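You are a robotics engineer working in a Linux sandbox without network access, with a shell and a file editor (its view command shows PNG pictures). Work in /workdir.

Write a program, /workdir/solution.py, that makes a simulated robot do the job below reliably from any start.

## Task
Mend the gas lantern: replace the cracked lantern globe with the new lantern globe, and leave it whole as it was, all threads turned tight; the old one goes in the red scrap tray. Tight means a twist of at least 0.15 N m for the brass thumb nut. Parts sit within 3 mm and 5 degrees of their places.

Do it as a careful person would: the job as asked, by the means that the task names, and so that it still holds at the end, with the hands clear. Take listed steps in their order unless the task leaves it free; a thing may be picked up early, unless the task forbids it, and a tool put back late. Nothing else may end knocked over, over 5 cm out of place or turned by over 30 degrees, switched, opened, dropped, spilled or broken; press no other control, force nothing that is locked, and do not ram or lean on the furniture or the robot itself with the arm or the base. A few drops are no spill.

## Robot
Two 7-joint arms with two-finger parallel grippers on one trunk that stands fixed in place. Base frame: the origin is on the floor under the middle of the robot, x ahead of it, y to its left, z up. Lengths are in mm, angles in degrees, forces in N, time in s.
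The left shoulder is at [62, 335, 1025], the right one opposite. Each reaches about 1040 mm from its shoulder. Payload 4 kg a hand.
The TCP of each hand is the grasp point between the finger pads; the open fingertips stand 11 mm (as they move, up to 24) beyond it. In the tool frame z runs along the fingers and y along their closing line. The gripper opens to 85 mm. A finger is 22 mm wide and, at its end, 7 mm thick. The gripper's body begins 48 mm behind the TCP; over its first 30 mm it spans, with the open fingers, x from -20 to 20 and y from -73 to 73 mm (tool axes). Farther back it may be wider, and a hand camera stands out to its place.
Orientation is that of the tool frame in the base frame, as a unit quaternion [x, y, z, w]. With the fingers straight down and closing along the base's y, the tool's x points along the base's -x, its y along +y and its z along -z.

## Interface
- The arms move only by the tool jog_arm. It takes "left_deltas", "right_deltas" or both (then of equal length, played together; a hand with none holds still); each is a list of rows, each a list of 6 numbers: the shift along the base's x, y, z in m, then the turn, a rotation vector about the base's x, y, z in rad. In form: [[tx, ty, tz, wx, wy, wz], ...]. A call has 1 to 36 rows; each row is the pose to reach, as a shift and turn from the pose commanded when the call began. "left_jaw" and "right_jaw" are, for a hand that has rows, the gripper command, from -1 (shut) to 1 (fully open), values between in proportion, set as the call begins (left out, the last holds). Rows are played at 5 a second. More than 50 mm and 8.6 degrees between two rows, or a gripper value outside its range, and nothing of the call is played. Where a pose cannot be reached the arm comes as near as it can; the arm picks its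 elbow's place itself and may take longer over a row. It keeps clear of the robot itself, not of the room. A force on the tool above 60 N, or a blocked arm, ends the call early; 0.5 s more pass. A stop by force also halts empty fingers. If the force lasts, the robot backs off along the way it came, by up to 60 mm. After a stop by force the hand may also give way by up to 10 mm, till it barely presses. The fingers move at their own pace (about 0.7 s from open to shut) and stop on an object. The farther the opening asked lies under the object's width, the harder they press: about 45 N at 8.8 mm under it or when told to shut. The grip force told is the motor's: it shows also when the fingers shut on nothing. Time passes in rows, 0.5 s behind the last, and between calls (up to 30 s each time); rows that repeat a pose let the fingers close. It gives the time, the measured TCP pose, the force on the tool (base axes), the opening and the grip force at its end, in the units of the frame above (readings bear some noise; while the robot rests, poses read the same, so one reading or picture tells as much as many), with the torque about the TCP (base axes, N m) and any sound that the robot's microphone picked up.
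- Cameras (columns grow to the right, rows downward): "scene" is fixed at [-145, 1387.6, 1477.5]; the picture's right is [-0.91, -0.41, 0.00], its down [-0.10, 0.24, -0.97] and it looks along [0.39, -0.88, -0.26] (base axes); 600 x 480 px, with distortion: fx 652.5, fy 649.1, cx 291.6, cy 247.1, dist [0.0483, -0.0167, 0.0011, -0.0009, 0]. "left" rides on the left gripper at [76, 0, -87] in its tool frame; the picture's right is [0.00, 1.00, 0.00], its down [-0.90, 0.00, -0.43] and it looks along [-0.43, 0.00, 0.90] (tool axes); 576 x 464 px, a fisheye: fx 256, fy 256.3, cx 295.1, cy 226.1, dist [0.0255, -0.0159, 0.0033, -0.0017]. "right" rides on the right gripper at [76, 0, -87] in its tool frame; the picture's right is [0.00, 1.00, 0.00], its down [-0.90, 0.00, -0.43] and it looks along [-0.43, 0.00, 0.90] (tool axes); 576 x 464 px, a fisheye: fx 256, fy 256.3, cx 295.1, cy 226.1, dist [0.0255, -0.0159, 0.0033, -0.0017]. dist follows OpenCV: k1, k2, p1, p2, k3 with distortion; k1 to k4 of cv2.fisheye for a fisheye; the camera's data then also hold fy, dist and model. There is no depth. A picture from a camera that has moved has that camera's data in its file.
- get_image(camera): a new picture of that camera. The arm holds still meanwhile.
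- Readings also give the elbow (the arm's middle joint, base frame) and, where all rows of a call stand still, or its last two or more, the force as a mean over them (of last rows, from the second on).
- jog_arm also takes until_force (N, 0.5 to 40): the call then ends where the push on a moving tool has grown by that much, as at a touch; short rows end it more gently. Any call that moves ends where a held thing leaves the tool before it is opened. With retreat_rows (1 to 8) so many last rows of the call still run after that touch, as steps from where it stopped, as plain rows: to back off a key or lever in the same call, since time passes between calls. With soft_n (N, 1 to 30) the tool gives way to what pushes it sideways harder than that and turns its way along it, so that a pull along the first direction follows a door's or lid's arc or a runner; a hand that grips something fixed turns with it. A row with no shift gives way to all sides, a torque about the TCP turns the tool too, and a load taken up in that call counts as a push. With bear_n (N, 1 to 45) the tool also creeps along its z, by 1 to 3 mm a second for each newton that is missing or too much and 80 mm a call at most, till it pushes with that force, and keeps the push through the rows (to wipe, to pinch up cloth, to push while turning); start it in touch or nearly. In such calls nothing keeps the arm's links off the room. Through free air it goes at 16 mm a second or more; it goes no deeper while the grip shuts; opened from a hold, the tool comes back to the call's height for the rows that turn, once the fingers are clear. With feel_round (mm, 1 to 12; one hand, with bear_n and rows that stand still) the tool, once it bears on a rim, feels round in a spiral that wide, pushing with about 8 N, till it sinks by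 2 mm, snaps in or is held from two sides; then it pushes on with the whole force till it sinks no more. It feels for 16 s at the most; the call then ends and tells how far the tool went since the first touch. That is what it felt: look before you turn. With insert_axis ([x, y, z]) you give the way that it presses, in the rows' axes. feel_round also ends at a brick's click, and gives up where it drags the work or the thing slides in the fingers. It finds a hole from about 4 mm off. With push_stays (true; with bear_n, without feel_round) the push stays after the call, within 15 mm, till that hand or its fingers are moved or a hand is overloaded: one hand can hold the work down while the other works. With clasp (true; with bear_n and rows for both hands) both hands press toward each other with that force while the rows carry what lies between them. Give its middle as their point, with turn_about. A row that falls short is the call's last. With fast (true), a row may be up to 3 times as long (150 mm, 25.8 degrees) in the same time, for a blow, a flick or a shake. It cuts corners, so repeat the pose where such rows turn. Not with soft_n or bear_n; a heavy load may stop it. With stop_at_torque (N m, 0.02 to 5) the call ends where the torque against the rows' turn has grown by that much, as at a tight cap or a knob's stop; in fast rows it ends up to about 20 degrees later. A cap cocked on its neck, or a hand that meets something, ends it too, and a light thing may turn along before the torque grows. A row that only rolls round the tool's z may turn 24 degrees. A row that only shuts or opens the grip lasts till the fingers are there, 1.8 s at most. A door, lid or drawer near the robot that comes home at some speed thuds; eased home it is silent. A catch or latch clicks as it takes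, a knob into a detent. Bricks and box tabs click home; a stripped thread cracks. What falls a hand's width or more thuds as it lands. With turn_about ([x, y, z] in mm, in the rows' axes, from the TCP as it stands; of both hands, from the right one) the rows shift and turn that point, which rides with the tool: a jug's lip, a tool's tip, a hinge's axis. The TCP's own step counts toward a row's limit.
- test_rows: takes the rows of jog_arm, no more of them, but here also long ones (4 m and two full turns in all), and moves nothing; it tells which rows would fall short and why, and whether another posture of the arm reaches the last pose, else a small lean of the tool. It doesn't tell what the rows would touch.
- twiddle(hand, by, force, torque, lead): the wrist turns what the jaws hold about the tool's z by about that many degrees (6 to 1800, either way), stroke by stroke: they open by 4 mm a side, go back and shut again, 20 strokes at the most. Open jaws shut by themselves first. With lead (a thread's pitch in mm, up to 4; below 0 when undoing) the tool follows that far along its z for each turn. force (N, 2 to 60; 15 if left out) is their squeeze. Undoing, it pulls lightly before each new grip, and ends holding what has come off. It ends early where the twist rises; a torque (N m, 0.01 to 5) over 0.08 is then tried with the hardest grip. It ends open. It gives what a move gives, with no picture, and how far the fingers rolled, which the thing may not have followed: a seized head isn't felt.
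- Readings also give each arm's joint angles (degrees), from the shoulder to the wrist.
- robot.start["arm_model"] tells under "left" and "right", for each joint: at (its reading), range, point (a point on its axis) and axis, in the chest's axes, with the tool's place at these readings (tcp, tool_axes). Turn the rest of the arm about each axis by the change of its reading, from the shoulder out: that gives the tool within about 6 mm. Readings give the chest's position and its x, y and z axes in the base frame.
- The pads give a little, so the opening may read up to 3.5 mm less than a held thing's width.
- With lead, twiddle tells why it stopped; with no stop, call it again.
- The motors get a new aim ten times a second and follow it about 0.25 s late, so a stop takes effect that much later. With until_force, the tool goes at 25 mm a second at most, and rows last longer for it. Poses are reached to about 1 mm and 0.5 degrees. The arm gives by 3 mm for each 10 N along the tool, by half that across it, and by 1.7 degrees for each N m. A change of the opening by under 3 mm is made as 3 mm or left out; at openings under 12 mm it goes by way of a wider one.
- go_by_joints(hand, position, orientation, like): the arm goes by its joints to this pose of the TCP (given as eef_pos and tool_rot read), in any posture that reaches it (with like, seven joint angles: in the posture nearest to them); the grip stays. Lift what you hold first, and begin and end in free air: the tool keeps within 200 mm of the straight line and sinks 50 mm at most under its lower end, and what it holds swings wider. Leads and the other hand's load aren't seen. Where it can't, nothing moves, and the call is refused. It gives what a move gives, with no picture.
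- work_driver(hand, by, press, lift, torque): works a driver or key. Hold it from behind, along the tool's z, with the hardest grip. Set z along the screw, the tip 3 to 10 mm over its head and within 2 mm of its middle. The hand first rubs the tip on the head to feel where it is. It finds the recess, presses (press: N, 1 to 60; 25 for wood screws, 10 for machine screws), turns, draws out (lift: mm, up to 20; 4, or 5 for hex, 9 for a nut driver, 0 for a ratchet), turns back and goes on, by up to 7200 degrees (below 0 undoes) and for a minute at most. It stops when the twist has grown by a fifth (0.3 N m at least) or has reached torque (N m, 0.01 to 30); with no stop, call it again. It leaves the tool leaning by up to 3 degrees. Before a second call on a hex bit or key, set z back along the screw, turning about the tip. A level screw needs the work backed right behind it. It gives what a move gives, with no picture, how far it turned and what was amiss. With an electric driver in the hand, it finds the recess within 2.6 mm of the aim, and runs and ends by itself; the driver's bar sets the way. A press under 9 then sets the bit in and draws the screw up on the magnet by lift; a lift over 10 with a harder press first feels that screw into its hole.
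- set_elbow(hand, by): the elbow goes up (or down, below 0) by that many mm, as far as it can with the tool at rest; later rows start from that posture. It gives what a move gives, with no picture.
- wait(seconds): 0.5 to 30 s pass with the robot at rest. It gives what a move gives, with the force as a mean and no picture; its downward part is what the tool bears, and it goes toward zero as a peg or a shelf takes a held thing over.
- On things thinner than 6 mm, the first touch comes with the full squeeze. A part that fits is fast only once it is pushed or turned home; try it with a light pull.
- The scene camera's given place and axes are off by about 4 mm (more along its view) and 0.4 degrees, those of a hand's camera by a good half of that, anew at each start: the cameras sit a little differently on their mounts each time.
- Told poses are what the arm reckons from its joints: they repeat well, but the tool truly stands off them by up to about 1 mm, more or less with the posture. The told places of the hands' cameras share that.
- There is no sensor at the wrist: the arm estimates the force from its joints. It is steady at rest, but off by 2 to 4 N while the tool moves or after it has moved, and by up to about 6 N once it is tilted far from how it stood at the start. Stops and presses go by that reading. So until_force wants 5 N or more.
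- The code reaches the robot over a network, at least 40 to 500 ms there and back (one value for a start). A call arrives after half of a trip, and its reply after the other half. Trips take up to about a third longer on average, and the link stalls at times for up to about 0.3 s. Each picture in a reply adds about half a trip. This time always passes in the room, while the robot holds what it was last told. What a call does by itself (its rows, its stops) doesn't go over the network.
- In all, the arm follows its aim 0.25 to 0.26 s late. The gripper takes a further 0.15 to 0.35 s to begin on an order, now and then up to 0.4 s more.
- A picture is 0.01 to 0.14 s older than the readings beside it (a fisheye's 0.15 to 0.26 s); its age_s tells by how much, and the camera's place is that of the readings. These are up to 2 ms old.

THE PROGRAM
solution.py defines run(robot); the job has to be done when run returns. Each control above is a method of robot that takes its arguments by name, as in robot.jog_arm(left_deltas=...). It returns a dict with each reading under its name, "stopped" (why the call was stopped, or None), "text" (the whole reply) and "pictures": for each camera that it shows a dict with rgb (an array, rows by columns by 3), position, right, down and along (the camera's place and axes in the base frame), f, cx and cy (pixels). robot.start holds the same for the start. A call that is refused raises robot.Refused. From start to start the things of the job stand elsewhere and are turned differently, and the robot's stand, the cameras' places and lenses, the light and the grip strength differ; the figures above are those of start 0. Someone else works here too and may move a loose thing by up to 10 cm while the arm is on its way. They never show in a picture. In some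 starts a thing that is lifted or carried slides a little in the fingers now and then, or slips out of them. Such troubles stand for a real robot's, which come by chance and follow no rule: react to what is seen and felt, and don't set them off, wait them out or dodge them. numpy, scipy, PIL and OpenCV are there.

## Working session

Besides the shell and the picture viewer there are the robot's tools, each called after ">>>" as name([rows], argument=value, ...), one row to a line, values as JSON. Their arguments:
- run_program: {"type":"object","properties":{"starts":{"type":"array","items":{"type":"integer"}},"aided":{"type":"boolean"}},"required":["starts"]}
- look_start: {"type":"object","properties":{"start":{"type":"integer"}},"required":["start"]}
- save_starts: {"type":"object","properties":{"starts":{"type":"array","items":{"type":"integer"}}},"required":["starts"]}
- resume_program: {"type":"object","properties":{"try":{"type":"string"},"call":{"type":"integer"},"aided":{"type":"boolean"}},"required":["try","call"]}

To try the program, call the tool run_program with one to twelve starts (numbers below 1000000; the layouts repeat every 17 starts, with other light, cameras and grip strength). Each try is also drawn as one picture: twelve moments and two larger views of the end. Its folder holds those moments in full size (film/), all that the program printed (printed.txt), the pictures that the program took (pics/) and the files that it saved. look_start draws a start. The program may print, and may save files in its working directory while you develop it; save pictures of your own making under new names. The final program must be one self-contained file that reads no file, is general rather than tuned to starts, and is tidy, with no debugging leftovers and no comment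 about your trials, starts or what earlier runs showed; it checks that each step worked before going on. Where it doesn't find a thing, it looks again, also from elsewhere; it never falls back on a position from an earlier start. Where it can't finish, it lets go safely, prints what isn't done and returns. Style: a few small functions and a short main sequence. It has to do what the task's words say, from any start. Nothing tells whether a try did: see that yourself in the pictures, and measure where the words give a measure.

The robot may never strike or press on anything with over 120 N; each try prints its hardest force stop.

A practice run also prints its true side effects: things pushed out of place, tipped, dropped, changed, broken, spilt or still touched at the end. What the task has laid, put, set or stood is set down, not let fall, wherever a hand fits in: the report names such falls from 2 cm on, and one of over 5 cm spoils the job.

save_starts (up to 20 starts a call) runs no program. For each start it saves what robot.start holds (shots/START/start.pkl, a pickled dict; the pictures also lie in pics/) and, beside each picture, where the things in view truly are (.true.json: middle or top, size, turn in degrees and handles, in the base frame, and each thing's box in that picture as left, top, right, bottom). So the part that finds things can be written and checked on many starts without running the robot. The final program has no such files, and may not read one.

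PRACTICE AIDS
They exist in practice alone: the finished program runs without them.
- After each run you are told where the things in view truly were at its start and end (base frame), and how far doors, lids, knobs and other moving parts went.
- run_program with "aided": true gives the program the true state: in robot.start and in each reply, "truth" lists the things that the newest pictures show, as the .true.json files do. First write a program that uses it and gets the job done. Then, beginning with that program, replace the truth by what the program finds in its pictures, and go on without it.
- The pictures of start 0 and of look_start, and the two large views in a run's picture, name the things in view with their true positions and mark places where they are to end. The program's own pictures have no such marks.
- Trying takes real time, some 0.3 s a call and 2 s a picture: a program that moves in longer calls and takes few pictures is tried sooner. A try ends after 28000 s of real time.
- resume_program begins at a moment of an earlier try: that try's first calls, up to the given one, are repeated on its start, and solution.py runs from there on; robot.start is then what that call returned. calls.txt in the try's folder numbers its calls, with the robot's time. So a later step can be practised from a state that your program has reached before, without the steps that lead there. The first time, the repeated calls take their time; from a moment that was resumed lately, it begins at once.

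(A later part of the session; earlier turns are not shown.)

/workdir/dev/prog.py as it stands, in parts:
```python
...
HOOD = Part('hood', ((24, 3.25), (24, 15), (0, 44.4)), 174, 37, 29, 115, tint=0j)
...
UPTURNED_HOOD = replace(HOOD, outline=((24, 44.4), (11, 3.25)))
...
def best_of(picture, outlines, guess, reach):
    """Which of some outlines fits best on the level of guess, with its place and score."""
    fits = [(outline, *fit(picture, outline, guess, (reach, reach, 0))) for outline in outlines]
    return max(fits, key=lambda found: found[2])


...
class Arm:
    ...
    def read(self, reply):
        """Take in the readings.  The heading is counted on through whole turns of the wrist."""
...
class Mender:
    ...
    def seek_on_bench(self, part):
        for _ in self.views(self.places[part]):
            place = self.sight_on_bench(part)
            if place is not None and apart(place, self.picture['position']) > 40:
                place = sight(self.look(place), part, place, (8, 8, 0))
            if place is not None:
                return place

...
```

```bash
cd /workdir; wc -l dev/prog.py; sed -n 1,420p dev/prog.py
```

```text
816 dev/prog.py
"""Mend the gas lantern: swap its cracked globe for the new one.

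The right hand does the work and finds things with its camera; the left hand
steadies the lantern while the nut is turned.  Lengths are in mm, angles in
degrees.  The place of a thing is the middle of its underside.
"""
from dataclasses import dataclass, field, replace

import cv2
import numpy as np
from scipy.spatial.transform import Rotation


class Mishap(Exception):
    """A step did not go as it should and has to be tried again."""


@dataclass(frozen=True)
class Part:
    name: str
    outline: tuple = field(compare=False)       # its rims as seen from above: (height, radius)
    seat: float                 # its height over the bench when it is laid on the lantern
    grip: float                 # the TCP's height over its underside when it is held
    width: float                # the opening when it is held
    spot: float                 # how far beside the lantern it waits
    thread: float = 0           # how far it screws down from its seat
    lean: float = 0             # the hand leans to stay off the lantern's rod
    tint: complex = None
    distinct: float = .7        # the score that tells it from the lantern's own rims
    play: tuple = (5, 5, 12)    # how far round it is sought in the fingers

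    @property
    def radius(self):
        return max(radius for _, radius in self.outline)

    @property
    def height(self):
        return self.outline[0][0]

    @property
    def jaw(self):
        return self.width + 20


NUT = Part('nut', ((16, 3.25), (16, 13.6)), 204, 27, 27, 210, thread=6, tint=.22 + .48j, play=(0, 0, 12))
HOOD = Part('hood', ((24, 3.25), (24, 15), (0, 44.4)), 174, 37, 29, 115, tint=0j)
NEW_GLOBE = Part('new globe', ((68, 29), (68, 26), (0, 26)), 112, 48, 57.5, 310, lean=30, distinct=.92)
OLD_GLOBE = replace(NEW_GLOBE, name='cracked globe', lean=35)
UPTURNED_HOOD = replace(HOOD, outline=((24, 44.4), (11, 3.25)))
COLLAR = ((16, 8),)                         # the rim that shows on an upturned nut

ROD, TIGHT_NUT, WAIST = 209, 198, 116       # heights over the bench
CANISTER, WAIST_WIDTH = 108, 70             # diameters
ROD_TIP = ((ROD, 1.7), (ROD, 3.3))
LANTERN_TOPS = (ROD_TIP + ((118, 35.2), (112, 30)),     # bare, with a globe on, with the hood on
                ((ROD, 3.3), (180, 29), (180, 26), (112, 26)),
                ROD_TIP + ((198, 15), (174, 44.4)))
PITCH, STROKE, TIGHT = 1, 300, .25          # mm a turn, degrees a stroke, N m
TRAY_SIDE, TRAY_RIM, TRAY_FLOOR = 130, 22, 4
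PURPLE, RED = .25 - .45j, .66 + 0j
NOMINAL_BENCH = 860                         # its true height is measured by touch

SHUT_TIPS = 24.3                            # shut fingertips stand this far beyond the TCP
CAMERA = np.array([76., 0, -87])            # in the tool frame
STANDBY = np.array([330., 380, 1200])
HOLD_HEADING, HOLD_LEAN = 125, -66
TIPPING_SPOT = 175                          # this far beside the lantern the hand has room to lean
BESIDE = np.array([-10., -220, 0])          # from the lantern to the right hand's part of the bench
DETOURS = np.array([[0, -320, 0], [-20, -220, 0], [0, -110, 0], [-70, 0, 0], [0, 110, 0], [0, 220, 0]])
BERTH, HEADROOM = 112, 22                   # a carried part's way round the lantern's axis, and over things
SURE = .72                                  # an outline with this score is really there
TRIES = 6


# ---------------------------------------------------------------- geometry

def up(height):
    return np.array([0., 0., height])


def apart(a, b):
    """Level distance."""
    return np.linalg.norm((a - b)[..., :2], axis=-1)


def bearing(vector):
    return np.degrees(np.arctan2(vector[1], vector[0]))


def attitude(heading, lean):
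    """Fingers down and the camera toward heading, then the fingers tipped that way by lean."""
    return Rotation.from_euler('xyz', [180, -lean, heading], degrees=True)


def circle(height, radius, count=32):
    angles = np.linspace(0, 2 * np.pi, count + 1)
    return np.c_[radius * np.cos(angles), radius * np.sin(angles), np.full(count + 1, height)]


def lattice(span, step):
    """Points that fill a box of these half sizes, as an array over x, y and z."""
    axes = [np.arange(-(half // step), half // step + 1) * step for half in span]
    return np.stack(np.meshgrid(*axes, indexing='ij'), -1)


def footprint(heading, lean):
    """Level offsets from the TCP that the gripper's body, the camera and the wrist cover."""
    blocks = (((20, 80, 0), up(-55)), ((30, 30, 0), CAMERA), ((40, 40, 0), up(-150)))
    bulk = np.vstack([middle + lattice(span, 10).reshape(-1, 3) for span, middle in blocks])
    return attitude(heading, lean).apply(bulk) * [1, 1, 0]


# ------------------------------------------------------------------ vision

def pixels(picture, points):
    """Where points show in a fisheye picture, as column + 1j * row."""
    axes = np.array([picture['right'], picture['down'], picture['along']])
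    x, y, z = np.moveaxis((points - picture['position']) @ axes.T, -1, 0)
    off_axis = np.hypot(x, y) + 1e-9
    angle = np.arctan2(off_axis, z)
    scale = angle * np.polyval([*picture['dist'][::-1], 1], angle ** 2) / off_axis
    return picture['cx'] + picture['f'] * scale * x + 1j * (picture['cy'] + picture['fy'] * scale * y)


def sample(image, at):
    return cv2.remap(image, at.real.astype(np.float32), at.imag.astype(np.float32), cv2.INTER_LINEAR)


def tints(picture, points):
    """Colours at a grid of points, whatever the brightness: log R/G + 1j * log G/B."""
    red, green, blue = cv2.split(np.log(sample(picture['rgb'], pixels(picture, points)) + 15.))
    return red - green + 1j * (green - blue)


def edges(picture):
    """Strength and doubled direction of the edges, evened out for local contrast."""
    red, green, blue = cv2.split(np.log(picture['rgb'].astype(np.float32) + 15))
    layers = np.dstack([(red + 2 * green + blue) / 4, blue - red, 2 * (green - red)])
    layers = cv2.GaussianBlur(layers, (0, 0), .7)
    slope = (cv2.Scharr(layers, -1, 1, 0) + 1j * cv2.Scharr(layers, -1, 0, 1)) / 32
    contrast = cv2.GaussianBlur((abs(slope) ** 2).sum(2), (0, 0), 2.5) + .012 ** 2
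    grain = (slope ** 2).sum(2) / contrast
    grain /= np.sqrt(abs(grain) + 1e-9)
    return np.dstack([grain.real, grain.imag]).astype(np.float32)


def rim_scores(picture, grain, rim, places):
    """How well the picture's edges run along a rim put at each of the places."""
    at = pixels(picture, places[:, None] + circle(*rim, 32 if rim[1] > 5 else 16))
    tangent = np.exp(2j * np.angle(np.gradient(at, axis=1)))
    edge = sample(grain, at)
    return -(edge[..., 0] * tangent.real + edge[..., 1] * tangent.imag).mean(1)


def anywhere(places):
    return True


def fit(picture, outline, guess, span, allowed=anywhere):
    """The allowed place within span of guess where an outline fits best, and its score."""
    grain = edges(picture)
    step = np.linalg.norm(guess + up(outline[0][0]) - picture['position']) / picture['f']
    for _ in range(3):
        places = guess + lattice(span, step).reshape(-1, 3)
        scores = np.hstack([allowed(some) * np.mean([rim_scores(picture, grain, rim, some) for rim in outline], 0)
                            for some in np.array_split(places, len(places) // 20000 + 1)])
        guess = places[scores.argmax()]
        span, step = np.sign(span) * step * 1.5, step / 3
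    return guess, scores.max()


def best_of(picture, outlines, guess, reach):
    """Which of some outlines fits best on the level of guess, with its place and score."""
    fits = [(outline, *fit(picture, outline, guess, (reach, reach, 0))) for outline in outlines]
    return max(fits, key=lambda found: found[2])


def sight(picture, part, guess, span, allowed=anywhere, sure=SURE):
    """The part's place within span of guess, or None if it is not to be seen there."""
    place, score = fit(picture, part.outline, guess, span, allowed)
    top = tints(picture, place + circle(part.height, 9)[None])
    right_colour = part.tint is None or np.median(abs(top - part.tint)) < .2
    return place if score > sure and right_colour else None


def cluttered(picture, points):
    """For each row of points, the share that shows lantern or leaflet rather than bench or tray."""
    tint = tints(picture, points)
    return np.mean((tint.real < .12) | (tint.imag < -.15), axis=1)


def patches(plan, mask):
    """Each patch of a mask over a grid of points: its middle, its sides and the bearing of the shorter."""
    step = plan[1, 0, 0] - plan[0, 0, 0]
    mask = cv2.medianBlur(mask.astype(np.uint8), 5)
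    for border in cv2.findContours(mask, cv2.RETR_EXTERNAL, cv2.CHAIN_APPROX_SIMPLE)[0]:
        (column, row), sides, angle = cv2.minAreaRect(border)
        yield plan[0, 0] + [step * row, step * column, 0], step * np.sort(sides), 90 * (sides[0] < sides[1]) - angle


def best_patch(picture, tint, size, guess):
    """The patch of a colour, on the level of guess, that is nearest in size: its middle and its misfit."""
    plan = guess + lattice((260, 360, 0), 2)[:, :, 0]
    mask = abs(tints(picture, plan) - tint) < .17
    found = [(middle, abs(sides - size).max()) for middle, sides, _ in patches(plan, mask)]
    return min(found, key=lambda candidate: candidate[1], default=(guess, size))


def brass(picture, bench):
    """The nut on the bench under the camera, however it lies: its place and, if on its side, its axis."""
    plan = np.array([*picture['position'][:2], bench + 13]) + lattice((130, 150, 0), 1)[:, :, 0]
    tint = tints(picture, plan)
    wood = np.median(tint.imag[tint.real >= np.median(tint.real)])
    for middle, (short, long), axis in patches(plan, tint.imag > wood + .11):
        top = tints(picture, middle + circle(0, 6)[None])
        yellow = np.median(top.real) < .24 and np.median(top.imag) > wood + .15
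        if yellow and short > 12 and 23 < long < 35 and cluttered(picture, middle + circle(-13, 24)[None]) < .6:
            return middle - up(13), axis if short < .8 * long else None


def bare_bench(picture, middle):
    """A grid of points round middle, and how much bare wood surrounds each."""
    plan = middle + lattice((120, 190, 0), 2)[:, :, 0]
    tint = tints(picture, plan)
    shade = np.log(sample(picture['rgb'], pixels(picture, plan))[..., 1] + 15.)
    wood = np.median(tint.real) + 1j * np.median(tint.imag)
    bare = (abs(tint - wood) < .1) & (abs(shade - np.median(shade)) < .3)
    bare = np.pad(cv2.medianBlur(bare.astype(np.uint8), 21), 1)
    return plan, 2 * cv2.distanceTransform(bare, cv2.DIST_L2, 5)[1:-1, 1:-1]


# -------------------------------------------------------------------- arms

class Arm:
    def __init__(self, robot, name):
        self.robot, self.name = robot, name
        self.side = 1 if name == 'left' else -1
        self.shoulder = np.array([62., 335 * self.side, 1025])
        self.load = self.lost = None
        self.read(robot.start)

    def read(self, reply):
        """Take in the readings.  The heading is counted on through whole turns of the wrist."""
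        self.position = np.array(reply[f'{self.name}_eef_pos'], float)
        self.rotation = Rotation.from_quat(reply[f'{self.name}_tool_rot'])
        self.width = reply[f'{self.name}_width']
        ahead, across, along = self.rotation.as_matrix().T
        rough = self.outward(self.position) - self.side * reply[f'{self.name}_joint angles'][6]
        self.heading = rough + (bearing(across) + 90 - rough + 180) % 360 - 180
        self.lean = np.degrees(np.arctan2(ahead[2], -along[2]))

    def outward(self, place):
        """The heading with the wrist in the middle of its range."""
        return bearing(place - self.shoulder)

    def move(self, shift=np.zeros(3), heading=None, lean=None, jaw=None, step=35, turn=7.5, **stops):
        """Turn the tool and take it through one or more shifts; tell whether the move was stopped."""
        now = np.array([self.heading, self.lean])
        change = np.array([now[0] if heading is None else heading, now[1] if lean is None else lean]) - now
        if np.linalg.norm(change) > 36 * turn:
            self.move(shift / 2, *(now + change / 2), jaw=jaw, step=step)
            return self.move(shift / 2, heading, lean, step=step)
        origin = attitude(*now) if lean is None else self.rotation
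        way = np.vstack([np.zeros(3), shift])
        marks = np.r_[0, np.linalg.norm(np.diff(way, axis=0), axis=1).cumsum()]
        count = min(36, 1 + int(max(marks[-1] / step, np.linalg.norm(change) / turn)))
        rows, last = [], np.zeros(3)
        for share in np.arange(1, count + 1) / count:
            short = (attitude(*(now + share * change)) * origin.inv()).as_rotvec()
            long = short * (1 - 2 * np.pi / max(np.linalg.norm(short), 1e-9))
            last = min(short, long, key=lambda way: np.linalg.norm(way - last))
            rows.append([*(np.interp(share * marks[-1], marks, axis) / 1000 for axis in way.T), *last])
        orders = {f'{self.name}_deltas': rows, **stops}
        if jaw is not None:
            orders[f'{self.name}_jaw'] = min(1, jaw / 42.5 - 1)
            self.load = None
        reply = self.robot.jog_arm(**orders)
        self.read(reply)
        if self.load and (self.width < self.load.width - 8 or 'left the tool' in reply['text']):
            self.lost, self.load = self.load, None
            raise Mishap(f'the {self.lost.name} slipped out')
        if reply['stopped'] and not stops:
            raise Mishap(f'the {self.name} arm was stopped')
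        return bool(reply['stopped'])

    def go(self, position, heading=None, lean=None, **options):
        return self.move(position - self.position, heading, lean, **options)

    def feel(self, position):
        """Creep toward a position; tell whether something is in the way.  A single stop may be mere friction."""
        return all(self.go(position, step=3, until_force=6) for _ in range(2))

    def grasp(self, part):
        self.move(jaw=0)
        if abs(self.width - part.width) > 5:
            raise Mishap(f'the fingers missed the {part.name}')


# ----------------------------------------------------------------- the job

class Mender:
    def __init__(self, robot):
        self.robot = robot
        self.left, self.right = Arm(robot, 'left'), Arm(robot, 'right')
        self.picture = robot.start['pictures']['right']
        self.camera_error = np.zeros(3)
        self.in_hand = np.zeros(3)      # the held part's place in the tool frame
        self.places = {}                # where each part was last known to be
        self.blocked = []               # places on the bench that would not take a part
        ahead = np.array([self.right.position[0] + 200, 0, NOMINAL_BENCH])
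        self.lantern = best_patch(self.picture, PURPLE, CANISTER, ahead + up(50))[0] - up(50)
        self.tray = best_patch(robot.start['pictures']['left'], RED, TRAY_SIDE, self.lantern)[0]

    def attempt(self, step, *arguments):
        """Do a step, starting over with an empty hand when it goes wrong."""
        self.right.lost = None
        for _ in range(TRIES):
            try:
                self.let_go()
                self.recover()
                step(*arguments)
                return True
            except (Mishap, self.robot.Refused) as mishap:
                print(f'Mishap: {mishap}.')
        return False

    # Looking

    def overhead(self, place):
        """The TCP's position over a place at which the hand and its load clear the lantern."""
        hang = -self.right.rotation.apply(self.in_hand)[2] if self.right.load else 0
        return np.array([*place[:2], self.lantern[2] + ROD + max(hang, 37) + HEADROOM])

    def rise(self):
        if self.right.position[2] < self.overhead(self.right.position)[2] - 3:
            self.right.go(self.overhead(self.right.position))

    def snap(self):
        picture = self.robot.get_image(camera='right')['pictures']['right']
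        position = picture['position'] + self.right.rotation.apply(self.camera_error)
        self.picture = {**picture, 'position': position}
        return self.picture

    def look(self, place):
        """A picture from straight above a place."""
        arm = self.right
        lean = arm.load.lean if arm.load else 30 * (apart(place, arm.shoulder) > 640)
        camera = attitude(arm.outward(place), lean).apply(CAMERA)
        self.rise()
        arm.go(self.overhead(place - camera), arm.outward(place), lean, jaw=None if arm.load else 85)
        return self.snap()

    def views(self, place):
        """Pictures of a place, first from above it and then from elsewhere."""
        others = sorted(self.lantern + DETOURS, key=lambda other: apart(other, place))
        return (self.look(spot) for spot in [place, *others])

    def on_lantern(self, place):
        return place[2] > self.lantern[2] + WAIST / 2

    def others_on_bench(self, part):
        return {other: place for other, place in self.places.items()
                if other != part and not self.on_lantern(place)}

    def find_lantern(self):
        for picture in self.views(self.lantern):
            for reach in (12, 120):
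                _, place, score = best_of(picture, LANTERN_TOPS, self.lantern, reach)
                if score > SURE:
                    if apart(place, picture['position']) > 12:
                        picture = self.look(place)
                    self.lantern = fit(picture, ROD_TIP, place, (4, 4, 0))[0]
                    return self.lantern
        raise Mishap('the lantern was not found')

    def find_tray(self):
        """Look at the tray from a little short of it, so that the fingers do not hide it."""
        outward = self.tray - self.right.shoulder
        for picture in self.views(self.tray - 150 * outward / np.linalg.norm(outward)):
            rim = np.array([*self.tray[:2], self.lantern[2] + TRAY_RIM])
            middle, misfit = best_patch(picture, RED, TRAY_SIDE, rim)
            if misfit < 25:
                self.tray = middle - up(TRAY_RIM - TRAY_FLOOR)
                return self.tray
        raise Mishap('the tray was not found')

    def sight_on_bench(self, part):
        """The part's place on the stretch of bench that the last picture shows, or None."""
        def allowed(places):
            free = [apart(places, place) > other.radius for other, place in self.others_on_bench(part).items()]
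            around = places[:, None] + circle(0, part.radius + 8, 8)
            return np.all([*free, cluttered(self.picture, around) < .6], axis=0)

        below = np.array([*self.picture['position'][:2], self.lantern[2]])
        return sight(self.picture, part, below, (130, 150, 0), allowed)

    def seek_on_bench(self, part):
        for _ in self.views(self.places[part]):
            place = self.sight_on_bench(part)
            if place is not None and apart(place, self.picture['position']) > 40:
                place = sight(self.look(place), part, place, (8, 8, 0))
            if place is not None:
                return place

    def seek_on_lantern(self, part):
        seat = self.find_lantern() + up(part.seat - part.thread / 2)
        return sight(self.picture, part, seat, (5, 5, part.thread), sure=part.distinct)

    def find(self, part):
        """Look for a part, first where it was last known to be."""
        searches = (self.seek_on_lantern, self.seek_on_bench)
        for seek in searches if self.on_lantern(self.places[part]) else reversed(searches):
            place = seek(part)
            if place is not None:
                self.places[part] = place
                return place
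        raise Mishap(f'the {part.name} was not found')

    def felt_bench(self):
        """The bench's height, as a touch on the top of the tight nut gives it."""
```

```bash
cd /workdir; sed -n 420,830p dev/prog.py; cat dev/wrap.py
```

```text
        """The bench's height, as a touch on the top of the tight nut gives it."""
        arm, reach = self.right, TIGHT_NUT + NUT.height + SHUT_TIPS
        arm.go(self.overhead(self.find_lantern()), jaw=0)
        if not arm.feel(self.lantern + up(reach - 15)):
            raise Mishap('the nut was not felt')
        height = arm.position[2] - reach
        self.rise()
        return height

    def calibrate(self):
        """Work out how the camera sits on the hand from views of the nut from all sides."""
        arm, nut = self.right, self.lantern + up(TIGHT_NUT)
        terms, seen = [], []
        for turn, back in ((70, 1), (0, 1), (-70, 1), (-150, 0), (-50, 0), (50, 0), (150, 0)):
            heading = arm.outward(nut) + turn
            camera = attitude(heading, 0).apply(CAMERA) * [1, 1, 0]
            arm.go(nut + up(50) - back * camera, heading, 0, jaw=NUT.jaw)
            place = sight(self.snap(), NUT, nut, (10, 10, 0))
            if place is None:
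                raise Mishap('the nut was lost from sight')
            ray = place + up(NUT.height) - self.picture['position']
            along_ray = np.c_[np.eye(2), -ray[:2] / ray[2]]
            terms.append(np.c_[np.eye(2), -along_ray @ arm.rotation.as_matrix()])
            seen.append(place[:2])
        solution, misfit = np.linalg.lstsq(np.vstack(terms), np.hstack(seen), rcond=None)[:2]
        if misfit[0] > 10:
            raise Mishap('the views of the nut disagree')
        self.camera_error += solution[2:]

    def survey(self):
        """Learn where everything is before anything is taken apart."""
        self.stand_off()
        self.lantern[2] = self.felt_bench()
        self.calibrate()
        self.places = {part: self.lantern + up(part.seat) for part in (NUT, HOOD, OLD_GLOBE)}
        self.places[NEW_GLOBE] = self.lantern + BESIDE
        self.find(NEW_GLOBE)
        self.find_tray()

    # The left hand

    def steady(self):
        """Take hold of the lantern by the gallery under its globe."""
        self.stand_off()
        forward = attitude(HOLD_HEADING, HOLD_LEAN).apply([0, 0, 1])
        for gap, height, lean in ((200, 60, -50), (60, 0, HOLD_LEAN), (60, 0, HOLD_LEAN), (3, 0, HOLD_LEAN)):
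            position = self.find_lantern() + up(WAIST + height) - gap * forward
            self.left.go(position, HOLD_HEADING, lean, step=max(15, gap / 5))
        self.left.move(jaw=0)
        if abs(self.left.width - WAIST_WIDTH) > 5:
            raise Mishap('the left hand missed the lantern')

    def stand_off(self):
        """Take the left hand off the lantern and out of the way."""
        arm = self.left
        arm.move(jaw=85)
        if apart(arm.position, self.lantern) < 100:
            back = arm.rotation.apply([0, 0, -1])
            arm.move(60 * back, step=20)
            arm.move(140 * back + up(60), HOLD_HEADING, -50)
        arm.go(STANDBY, HOLD_HEADING, -20)

    # Taking and putting

    def held_place(self):
        return self.right.position + self.right.rotation.apply(self.in_hand)

    def tcp_for(self, place):
        """The TCP's position that has the held part at a place."""
        return place - self.right.rotation.apply(self.in_hand)

    def gauge(self, part, play):
        """See how the part sits in the fingers; tell whether it sits upright."""
        arm = self.right
        place, _ = fit(self.snap(), part.outline, self.held_place(), play)
        place = sight(self.picture, part, place, (3, 3, 0))
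        if place is not None:
            self.in_hand = arm.rotation.inv().apply(place - arm.position)
        return place is not None

    def route(self, part, start, goal):
        """Places from above start to above goal that keep a part just clear of all it passes."""
        way = np.linspace(start, goal, 60)
        ends = [apart(end, self.lantern) - 1 for end in (start, goal) if not self.on_lantern(end)]
        things = [(self.lantern, min([BERTH + part.lean, *ends]), ROD), (self.tray, TRAY_SIDE, TRAY_RIM)]
        for other, place in self.others_on_bench(part).items():
            things.append((place, other.radius + part.radius + 45, other.height))
        tops = [height * (apart(way, place) < reach) for place, reach, height in things]
        way[:, 2] = self.lantern[2] + np.max(tops, axis=0) + HEADROOM
        return way

    def heading_for(self, part, start, goal):
        """The heading that keeps the hand's bulk best off the lantern and the leaflet along a route."""
        way, easiest = self.route(part, start, goal), self.right.outward((start + goal) / 2)
        turns = np.arange(-4, 5) * 15 if part.lean else np.arange(-9, 10) * 15
        shadows = np.array([footprint(easiest + turn, part.lean) for turn in turns]) + up(self.lantern[2])
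        trouble = np.zeros(len(turns))
        for x, y, _ in way[way[:, 2] < self.lantern[2] + ROD]:
            below = shadows + [x, y, 0]
            close = np.mean(apart(below, self.lantern) < 85, axis=1)
            trouble = np.maximum(trouble, close + cluttered(self.picture, below))
        return easiest + turns[np.argmin(trouble + abs(turns) / 5000)]

    def reach_for(self, part, goal):
        """Find a part and shut the fingers on it, in a way that suits its goal."""
        arm, place = self.right, self.find(part)
        arm.go(self.overhead(place), self.heading_for(part, place, goal), part.lean, jaw=part.jaw)
        arm.go(place + up(part.grip + 40))
        closer = sight(self.snap(), part, place, (12, 12, 0), sure=.6)
        if closer is None:
            raise Mishap(f'the {part.name} is no longer where it was')
        if not self.on_lantern(place):
            place = closer
        arm.go(place + up(part.grip + 40))
        arm.feel(place + up(part.grip))
        raised = arm.position[2] - part.grip - place[2]     # it may lie on something
        if raised > 14:
            raise Mishap(f'the way to the {part.name} is blocked')
        arm.grasp(part)
        self.in_hand = arm.rotation.inv().apply(place + up(raised) - arm.position)

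    def take(self, part, goal):
        """Lift a part a little from wherever it is."""
        arm = self.right
        self.reach_for(part, goal)
        self.gauge(part, (6, 6, 0))
        arm.load, gripped_at = part, arm.position
        if arm.feel(gripped_at + up(HEADROOM)):
            arm.go(gripped_at)
            arm.load = None
            raise Mishap(f'the {part.name} is stuck')

    def bring(self, part, goal):
        """Carry a part to above a goal, low over the bench so that it cannot fall far."""
        arm = self.right
        if arm.load:
            arm.move(heading=self.heading_for(part, self.held_place(), goal))
        else:
            self.take(part, goal)
        way = self.tcp_for(self.route(part, self.held_place(), goal))
        arm.go(way[0], step=10)
        arm.go(way)
        self.places[part] = goal

    def lower(self, place):
        """Let the held part down on a place; tell how far off that level it came to rest."""
        touched = self.right.feel(self.tcp_for(place - up(10)))
        return abs(self.held_place()[2] - place[2]) if touched else np.inf

    def set_down(self, part, place):
        self.bring(part, place)
        if self.lower(place) > 14:
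            self.blocked.append(place)
            raise Mishap(f'the {part.name} found no room to stand')
        self.right.move(jaw=part.jaw)
        self.rise()

    def free_spot(self, part, distance):
        """The free place for a part that is nearest to a point at this distance beside the lantern."""
        middle = self.lantern + BESIDE
        plan, room = bare_bench(self.look(middle), middle)
        margins = [room - part.radius - 12, apart(plan, self.lantern) - BERTH, 0 * room]
        margins += [apart(plan, place) - 70 for place in self.blocked]
        for other, place in self.others_on_bench(part).items():
            seen = self.sight_on_bench(other) if apart(place, middle) < 200 else None
            self.places[other] = place if seen is None else seen
            margins.append(apart(plan, self.places[other]) - max(part.radius + other.radius + 25, 85))
        merit = np.min(margins, axis=0) - apart(plan, self.lantern - [0, distance, 0]) / 10
        return plan.reshape(-1, 3)[merit.argmax()]

    def park(self, part):
        self.set_down(part, self.free_spot(part, part.spot))

    def scrap(self, part):
        self.set_down(part, self.find_tray())
        if apart(self.find(part), self.find_tray()) > TRAY_SIDE / 2:
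            raise Mishap(f'the {part.name} is not in the tray')

    def seat(self, part):
        """Put a part on the lantern, feeling round a little if it does not go down."""
        arm, lift = self.right, up(ROD + 12 - part.seat)
        place = self.find_lantern() + up(part.seat)
        self.bring(part, place)
        for nudge in np.vstack([np.zeros((2, 3)), circle(0, 1.4, 6)[1:]]):
            arm.go(self.tcp_for(place + lift))
            if not self.gauge(part, part.play):
                raise Mishap(f'the {part.name} sits askew in the fingers')
            arm.go(self.tcp_for(place + nudge + lift))
            if self.lower(place + nudge) < 3:
                break
        else:
            raise Mishap(f'the {part.name} does not go down on its seat')
        arm.move(jaw=part.jaw)
        if apart(self.find(part), self.lantern) > 3:
            raise Mishap(f'the {part.name} is off its seat')

    def let_go(self):
        """Empty the right hand, setting down what it still holds, and lift it clear."""
        arm = self.right
        if arm.load:
            self.park(arm.load)
        elif arm.width > 5 and arm.position[2] < self.overhead(arm.position)[2] - 3:
            arm.move(jaw=arm.width + 20)
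        self.rise()

    # Fallen parts

    def spot_nut(self):
        """Find the nut by its colour and see from straight above how it lies."""
        for picture in self.views(self.places[NUT]):
            found = brass(picture, self.lantern[2])
            if found and apart(found[0], picture['position']) > 15:
                found = brass(self.look(found[0]), self.lantern[2])
            if found:
                self.places[NUT] = found[0]
                return found
        raise Mishap('the nut was not found')

    def nut_upright(self, place):
        self.right.go(place + up(70))
        place = sight(self.snap(), NUT, place, (12, 12, 0))
        return place is not None and fit(self.picture, COLLAR, place, (2, 2, 0))[1] < .3

    def touch_down(self, place, heading, lean, jaw):
        """Bring the fingertips down at a place on the bench, as far as they go."""
        arm = self.right
        self.in_hand = np.array([-lean / 7, 0, SHUT_TIPS])
        arm.go(self.overhead(place), heading, max(lean, 0), jaw=jaw)
        arm.go(place + up(130), heading, lean, step=10)
        arm.feel(self.tcp_for(place + up(5)))

    def drag(self, place, shift, heading, lean):
        """Draw a thing over the bench under the shut fingertips."""
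        self.touch_down(place, heading, lean, 0)
        self.right.move(np.outer([0, 1], shift) - up(3), step=3)

    def shift_nut(self, place, goal, before, after):
        """Move the nut with the fingertips, while the hand goes from one heading and lean to another."""
        arm = self.right
        self.touch_down(place, *before, NUT.jaw)
        arm.move(jaw=0)
        if arm.width < 10:
            raise Mishap('the fingers missed the nut')
        way = self.tcp_for(self.route(NUT, place, goal) + up(5))
        arm.go(way[0], step=10)
        arm.go(way)
        arm.go(goal + up(55), *after)
        self.lower(goal)
        arm.move(jaw=NUT.jaw)
        self.places[NUT] = goal

    def stand_up_nut(self):
        """Draw a fallen nut out of any corner, and tip it by quarter turns till it stands upright."""
        goal, ring = self.free_spot(NUT, TIPPING_SPOT), circle(0, 31)[1:]
        aslant = self.right.outward(goal) - 60
        for _ in range(10):
            place, axis = self.spot_nut()
            crowding = cluttered(self.picture, place + ring[:, None]) @ ring
            slanted = self.heading_for(replace(NUT, lean=32), place, goal), 32
            if np.linalg.norm(crowding) > 120:
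                self.drag(place, -30 * crowding / np.linalg.norm(crowding), *slanted)
            elif apart(place, goal) > 25:
                self.shift_nut(place, goal, slanted, slanted)
            elif axis is not None:
                self.shift_nut(place, goal, (aslant + (axis - aslant + 90) % 180 - 90, 0), (aslant, 45))
            elif self.nut_upright(place):
                return
            else:
                self.shift_nut(place, goal, (aslant, -34), (aslant, 45))
        raise Mishap('the nut does not stand upright')

    def roll_hood(self, place):
        """Grip the upturned hood across the edge of its rim, turn it over and lay it where it was."""
        arm, aslant = self.right, self.right.outward(place) - 60
        ahead, along = attitude(aslant, 0).apply([1, 0, 0]), attitude(aslant, 60).apply([0, 0, 1])
        grip = place + up(HOOD.height - 1) - 13 * ahead - 11 * along
        arm.go(self.overhead(grip - 50 * along), aslant, 30, jaw=85)
        arm.go(grip - 50 * along, aslant, 60)
        arm.feel(grip)
        arm.move(jaw=0)
        if arm.width < 60:
            raise Mishap('the fingers missed the hood')
        arm.move(up(120), step=10)
        arm.go(place - 40 * ahead + up(150), aslant, 0)
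        arm.move(heading=aslant + 180, turn=15)
        arm.move(lean=-60)
        arm.feel(arm.position - up(100))
        arm.move(jaw=85)
        arm.move(-30 * along, step=5)

    def stand_up_hood(self):
        """Turn the hood over if it lies on its back, first drawing it away from the lantern if need be."""
        goal = self.lantern + [-40, -190, 0]
        for _ in range(4):
            place = self.seek_on_bench(UPTURNED_HOOD)
            if place is None or best_of(self.picture, (HOOD.outline, UPTURNED_HOOD.outline), place, 8)[0] == HOOD.outline:
                return
            self.places[HOOD] = place
            if 0 < self.lantern[1] - place[1] < 170:
                self.drag(place, goal - place, self.heading_for(HOOD, place, goal), 0)
            else:
                self.roll_hood(place)
        raise Mishap('the hood does not stand upright')

    def recover(self):
        """After a slip, stand the part up again if it has tumbled onto the bench."""
        stand_up = {NUT: self.stand_up_nut, HOOD: self.stand_up_hood}.get(self.right.lost)
        if stand_up:
            self.stand_off()
            if self.seek_on_lantern(self.right.lost) is None:
                stand_up()
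        self.right.lost = None

    # The nut

    def regrip_nut(self, turn):
        """Grip the nut anew, with the wrist this far from the middle of its range."""
        arm = self.right
        arm.move(jaw=NUT.width + 11)
        arm.move(heading=arm.outward(arm.position) + turn, turn=23)
        arm.grasp(NUT)

    def unscrew(self):
        """Turn the nut till a light pull finds it free."""
        arm = self.right
        for _ in range(14):
            self.regrip_nut(-STROKE / 2)
            arm.move(up(PITCH * STROKE / 360), arm.heading + STROKE, turn=12)
            height = arm.position[2]
            arm.move(up(4), step=2)
            if arm.position[2] > height + 2.5:
                return
            arm.move(up(-4))
        raise Mishap('the nut does not come off')

    def tighten(self):
        """Run the nut down the rod and turn it till it stands firm against the torque."""
        arm = self.right
        for _ in range(6):
            self.regrip_nut(STROKE / 2)
            arm.move(up(-3))
            if arm.move(up(-PITCH * STROKE / 360), arm.heading - STROKE, turn=23, stop_at_torque=.4):
                break
            arm.move(up(3))
        for _ in range(6):
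            reply = self.robot.twiddle(hand='right', by=720, force=15, torque=TIGHT, lead=PITCH)
            arm.read(reply)
            if 'torque asked for' in reply['text'] and abs(reply['fingers rolled']) < 10:
                return
        raise Mishap('the nut does not get tight')

    def nut_on_rod(self):
        self.stand_off()
        return self.on_lantern(self.find(NUT))

    def take_off_nut(self):
        if self.nut_on_rod():
            self.steady()
            self.reach_for(NUT, self.lantern + up(NUT.seat))
            self.unscrew()
            self.let_go()
        self.park(NUT)
        self.stand_off()

    def screw_on_nut(self):
        if not self.nut_on_rod():
            self.seat(NUT)
        self.steady()
        self.reach_for(NUT, self.lantern + up(NUT.seat))
        self.tighten()
        self.let_go()
        if abs(self.felt_bench() - self.lantern[2]) > 2:
            raise Mishap('the nut is not as far down as it was')

    def withdraw(self):
        self.stand_off()
        self.right.go(self.lantern + [-160, -100, 320], 0, 0)


def run(robot):
    mender = Mender(robot)
    steps = (
        ('find the things', mender.survey),
        ('make room beside the lantern', mender.park, NEW_GLOBE),
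        ('take off the nut', mender.take_off_nut),
        ('take off the hood', mender.park, HOOD),
        ('put the cracked globe in the tray', mender.scrap, OLD_GLOBE),
        ('fit the new globe', mender.seat, NEW_GLOBE),
        ('put the hood back', mender.seat, HOOD),
        ('screw the nut tight', mender.screw_on_nut),
    )
    for number, (_, *step) in enumerate(steps):
        if not mender.attempt(*step):
            print('Not done:', '; '.join(name for name, *_ in steps[number:]))
            break
    if not mender.attempt(mender.withdraw):
        print('Not done: take the hands clear')


# ---- development wrapper
import pickle, time as _time
np.set_printoptions(suppress=True, precision=1)
_LOG = open('log.txt', 'w'); _say = print; _T = {}; _S = dict(t=0, n=0, step='', m=None, low=[])
_H = {'nut': 8, 'hood': 12, 'new globe': 34, 'cracked globe': 34}
_N = {'nut': 'brass thumb nut', 'hood': 'lantern hood', 'new globe': 'new lantern globe', 'cracked globe': 'cracked lantern globe'}
def _log(*a): _say(*a, file=_LOG, flush=True)
def print(*a): _say(f"[{_S['t']:.0f} {_S['step']}]", *a); _log('####', *a)
def _true(name):
    t = _T.get(_N[name])
    return '' if t is None else (np.array(t['centre']) - up(_H[name]), t['tilt'], round(_S['t'] - t['at']))
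class _Proxy:
    def __init__(s, r): s.r = r; s.start = r.start; s.Refused = r.Refused; s.calls = 0; s.note(r.start)
    def note(s, rep):
        _S['t'] = rep.get('time_s', _S['t'])
        if 'right_eef_pos' in rep: s.last = rep
        for t in rep.get('truth') or []:
            if 'centre' in t: _T[t['name']] = dict(t, at=_S['t'])
    def __getattr__(s, name):
        def call(**kw):
            s.calls += 1
            rep = getattr(s.r, name)(**kw); s.note(rep)
            if name == 'get_image':
                _S['n'] += 1; p = rep['pictures'][kw['camera']]
                pickle.dump(dict(pic={k: v for k, v in p.items() if k != 'rgb'}, truth=dict(_T), err=_S['m'].camera_error if _S['m'] else 0,
                                 read={k: v for k, v in s.last.items() if k not in ('pictures', 'truth')}), open(f"q{_S['n']:03d}.pkl", 'wb'))
                cv2.imwrite(f"q{_S['n']:03d}.png", p['rgb'][..., ::-1]); _log(f"  pic {_S['n']} call {s.calls}")
                return rep
            h = 'left' if 'left_deltas' in kw or kw.get('hand') == 'left' else 'right'
            m = Rotation.from_quat(rep[h + '_tool_rot']).as_matrix().T
            extra = [l for l in rep['text'].split('\n') if not l.startswith(('time_s', 'left_', 'right_', 'chest', 'right joints', 'left joints', 'taken', 'stops so far'))]
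            _log(f"c{s.calls} {rep['time_s']} {h[0]}", np.array(rep[h + '_eef_pos']), f"h{(bearing(m[1]) + 270) % 360 - 180:.0f} l{np.degrees(np.arctan2(m[0][2], -m[2][2])):.0f}",
                 'w', rep[h + '_width'], 'F', np.array(rep[h + '_wrist_force']), 'j', np.round(rep[h + '_joint angles']).astype(int),
                 {k: v for k, v in kw.items() if 'deltas' not in k and 'jaw' not in k} or '', 'STOP' if rep['stopped'] else '',
                 ' | '.join(e for e in extra if 'changed by as much' not in e)[:200])
            return rep
        return call
_fit, _sight, _run, _attempt, _init = fit, sight, run, Mender.attempt, Mender.__init__
def fit(picture, outline, *a):
    place, score = _fit(picture, outline, *a); _S['score'] = score
    if outline in LANTERN_TOPS or outline == ROD_TIP:
        g = _T.get('purple gas lantern')
        _log('    top', LANTERN_TOPS.index(outline) if outline != ROD_TIP else 'tip', place, f'{score:.2f}', '' if not g or outline != ROD_TIP else ('err', (place - g['centre'])[:2], g['tilt']))
    return place, score
def sight(picture, part, *a, **k):
    place = _sight(picture, part, *a, **k); t = _true(part.name)
    _log('    sight', part.name, a[1], place, f"{_S['score']:.2f}", '' if not t else f'true {t[0]} tilt {t[1]} age {t[2]}' if place is None else f'err {place - t[0]} tilt {t[1]} age {t[2]}')
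    if place is not None: _S['low'].append((round(_S['score'] - k.get('sure', SURE), 2), part.name, _S['n']))
    return place
def attempt(s, step, *a):
    _S['step'] = step.__name__ + ' ' + ' '.join(getattr(x, 'name', None) or x.__name__ for x in a); _log('==', _S['step'])
    def logged(*a):
        try: step(*a)
        except Mishap as m:
            if 'slipped' in str(m): print('TCP', s.right.position - s.lantern)
            raise
    return _attempt(s, logged, *a)
_gauge = Mender.gauge
def gauge(s, part, play):
    a = s.right.rotation.apply(s.in_hand); ok = _gauge(s, part, play); d = s.right.rotation.apply(s.in_hand) - a; _log('    gauge', part.name, d, ok)
    if np.linalg.norm(d) > 4: print('SLIDE', d)
    return ok
Mender.gauge = gauge
def init(s, r): _init(s, r); _S['m'] = s
_lower = Mender.lower
def lower(s, place):
    name = s.right.load.name if s.right.load else 'loose nut'; r = _lower(s, place); _log('    lower', name, place - s.lantern, f'{r:.1f} signed {s.right.position[2] - s.tcp_for(place)[2]:.1f}')
    if r > 3 and s.on_lantern(place): print('MISS', round(r, 1))
    return r
Mender.attempt, Mender.__init__, Mender.lower = attempt, init, lower
def run(robot):
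    p = _Proxy(robot); _run(p); m = _S['m']
    print('cam', m.camera_error, 'bench', round(m.lantern[2], 1), 'pics', _S['n'], 'margins', [(float(a), b, c) for a, b, c in sorted(_S['low'])[:2]], 'cpu', round(_time.process_time()))
```

```bash
cd /workdir; python - <<'E'
import sys; sys.path.insert(0,'dev')
s=open('dev/prog.py').read()
old="""        goal = self.lantern + [-40, -190, 0]
        for _ in range(4):
            place = self.seek_on_bench(UPTURNED_HOOD)
            if place is None or best_of(self.picture, (HOOD.outline, UPTURNED_HOOD.outline), place, 8)[0] == HOOD.outline:
"""
new="""        goal, outlines = self.lantern + [-40, -190, 0], (HOOD.outline, UPTURNED_HOOD.outline)
        for _ in range(4):
            place = self.seek_on_bench(UPTURNED_HOOD)
            if place is None or best_of(self.picture, outlines, place, 8)[0] == HOOD.outline:
"""
assert old in s
open('dev/prog.py','w').write(s.replace(old,new))
E
awk '{ if (length($0)>118) print FILENAME": "FNR": "length($0) }' dev/prog.py
cp dev/prog.py dev/prog_040.py
cat dev/prog.py dev/wrap.py > solution.py; python -c "import ast;ast.parse(open('solution.py').read())"; ls runs | tail -5
```

```text
035_start32
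036_start32
037_start32
038_start32
039_start32
```

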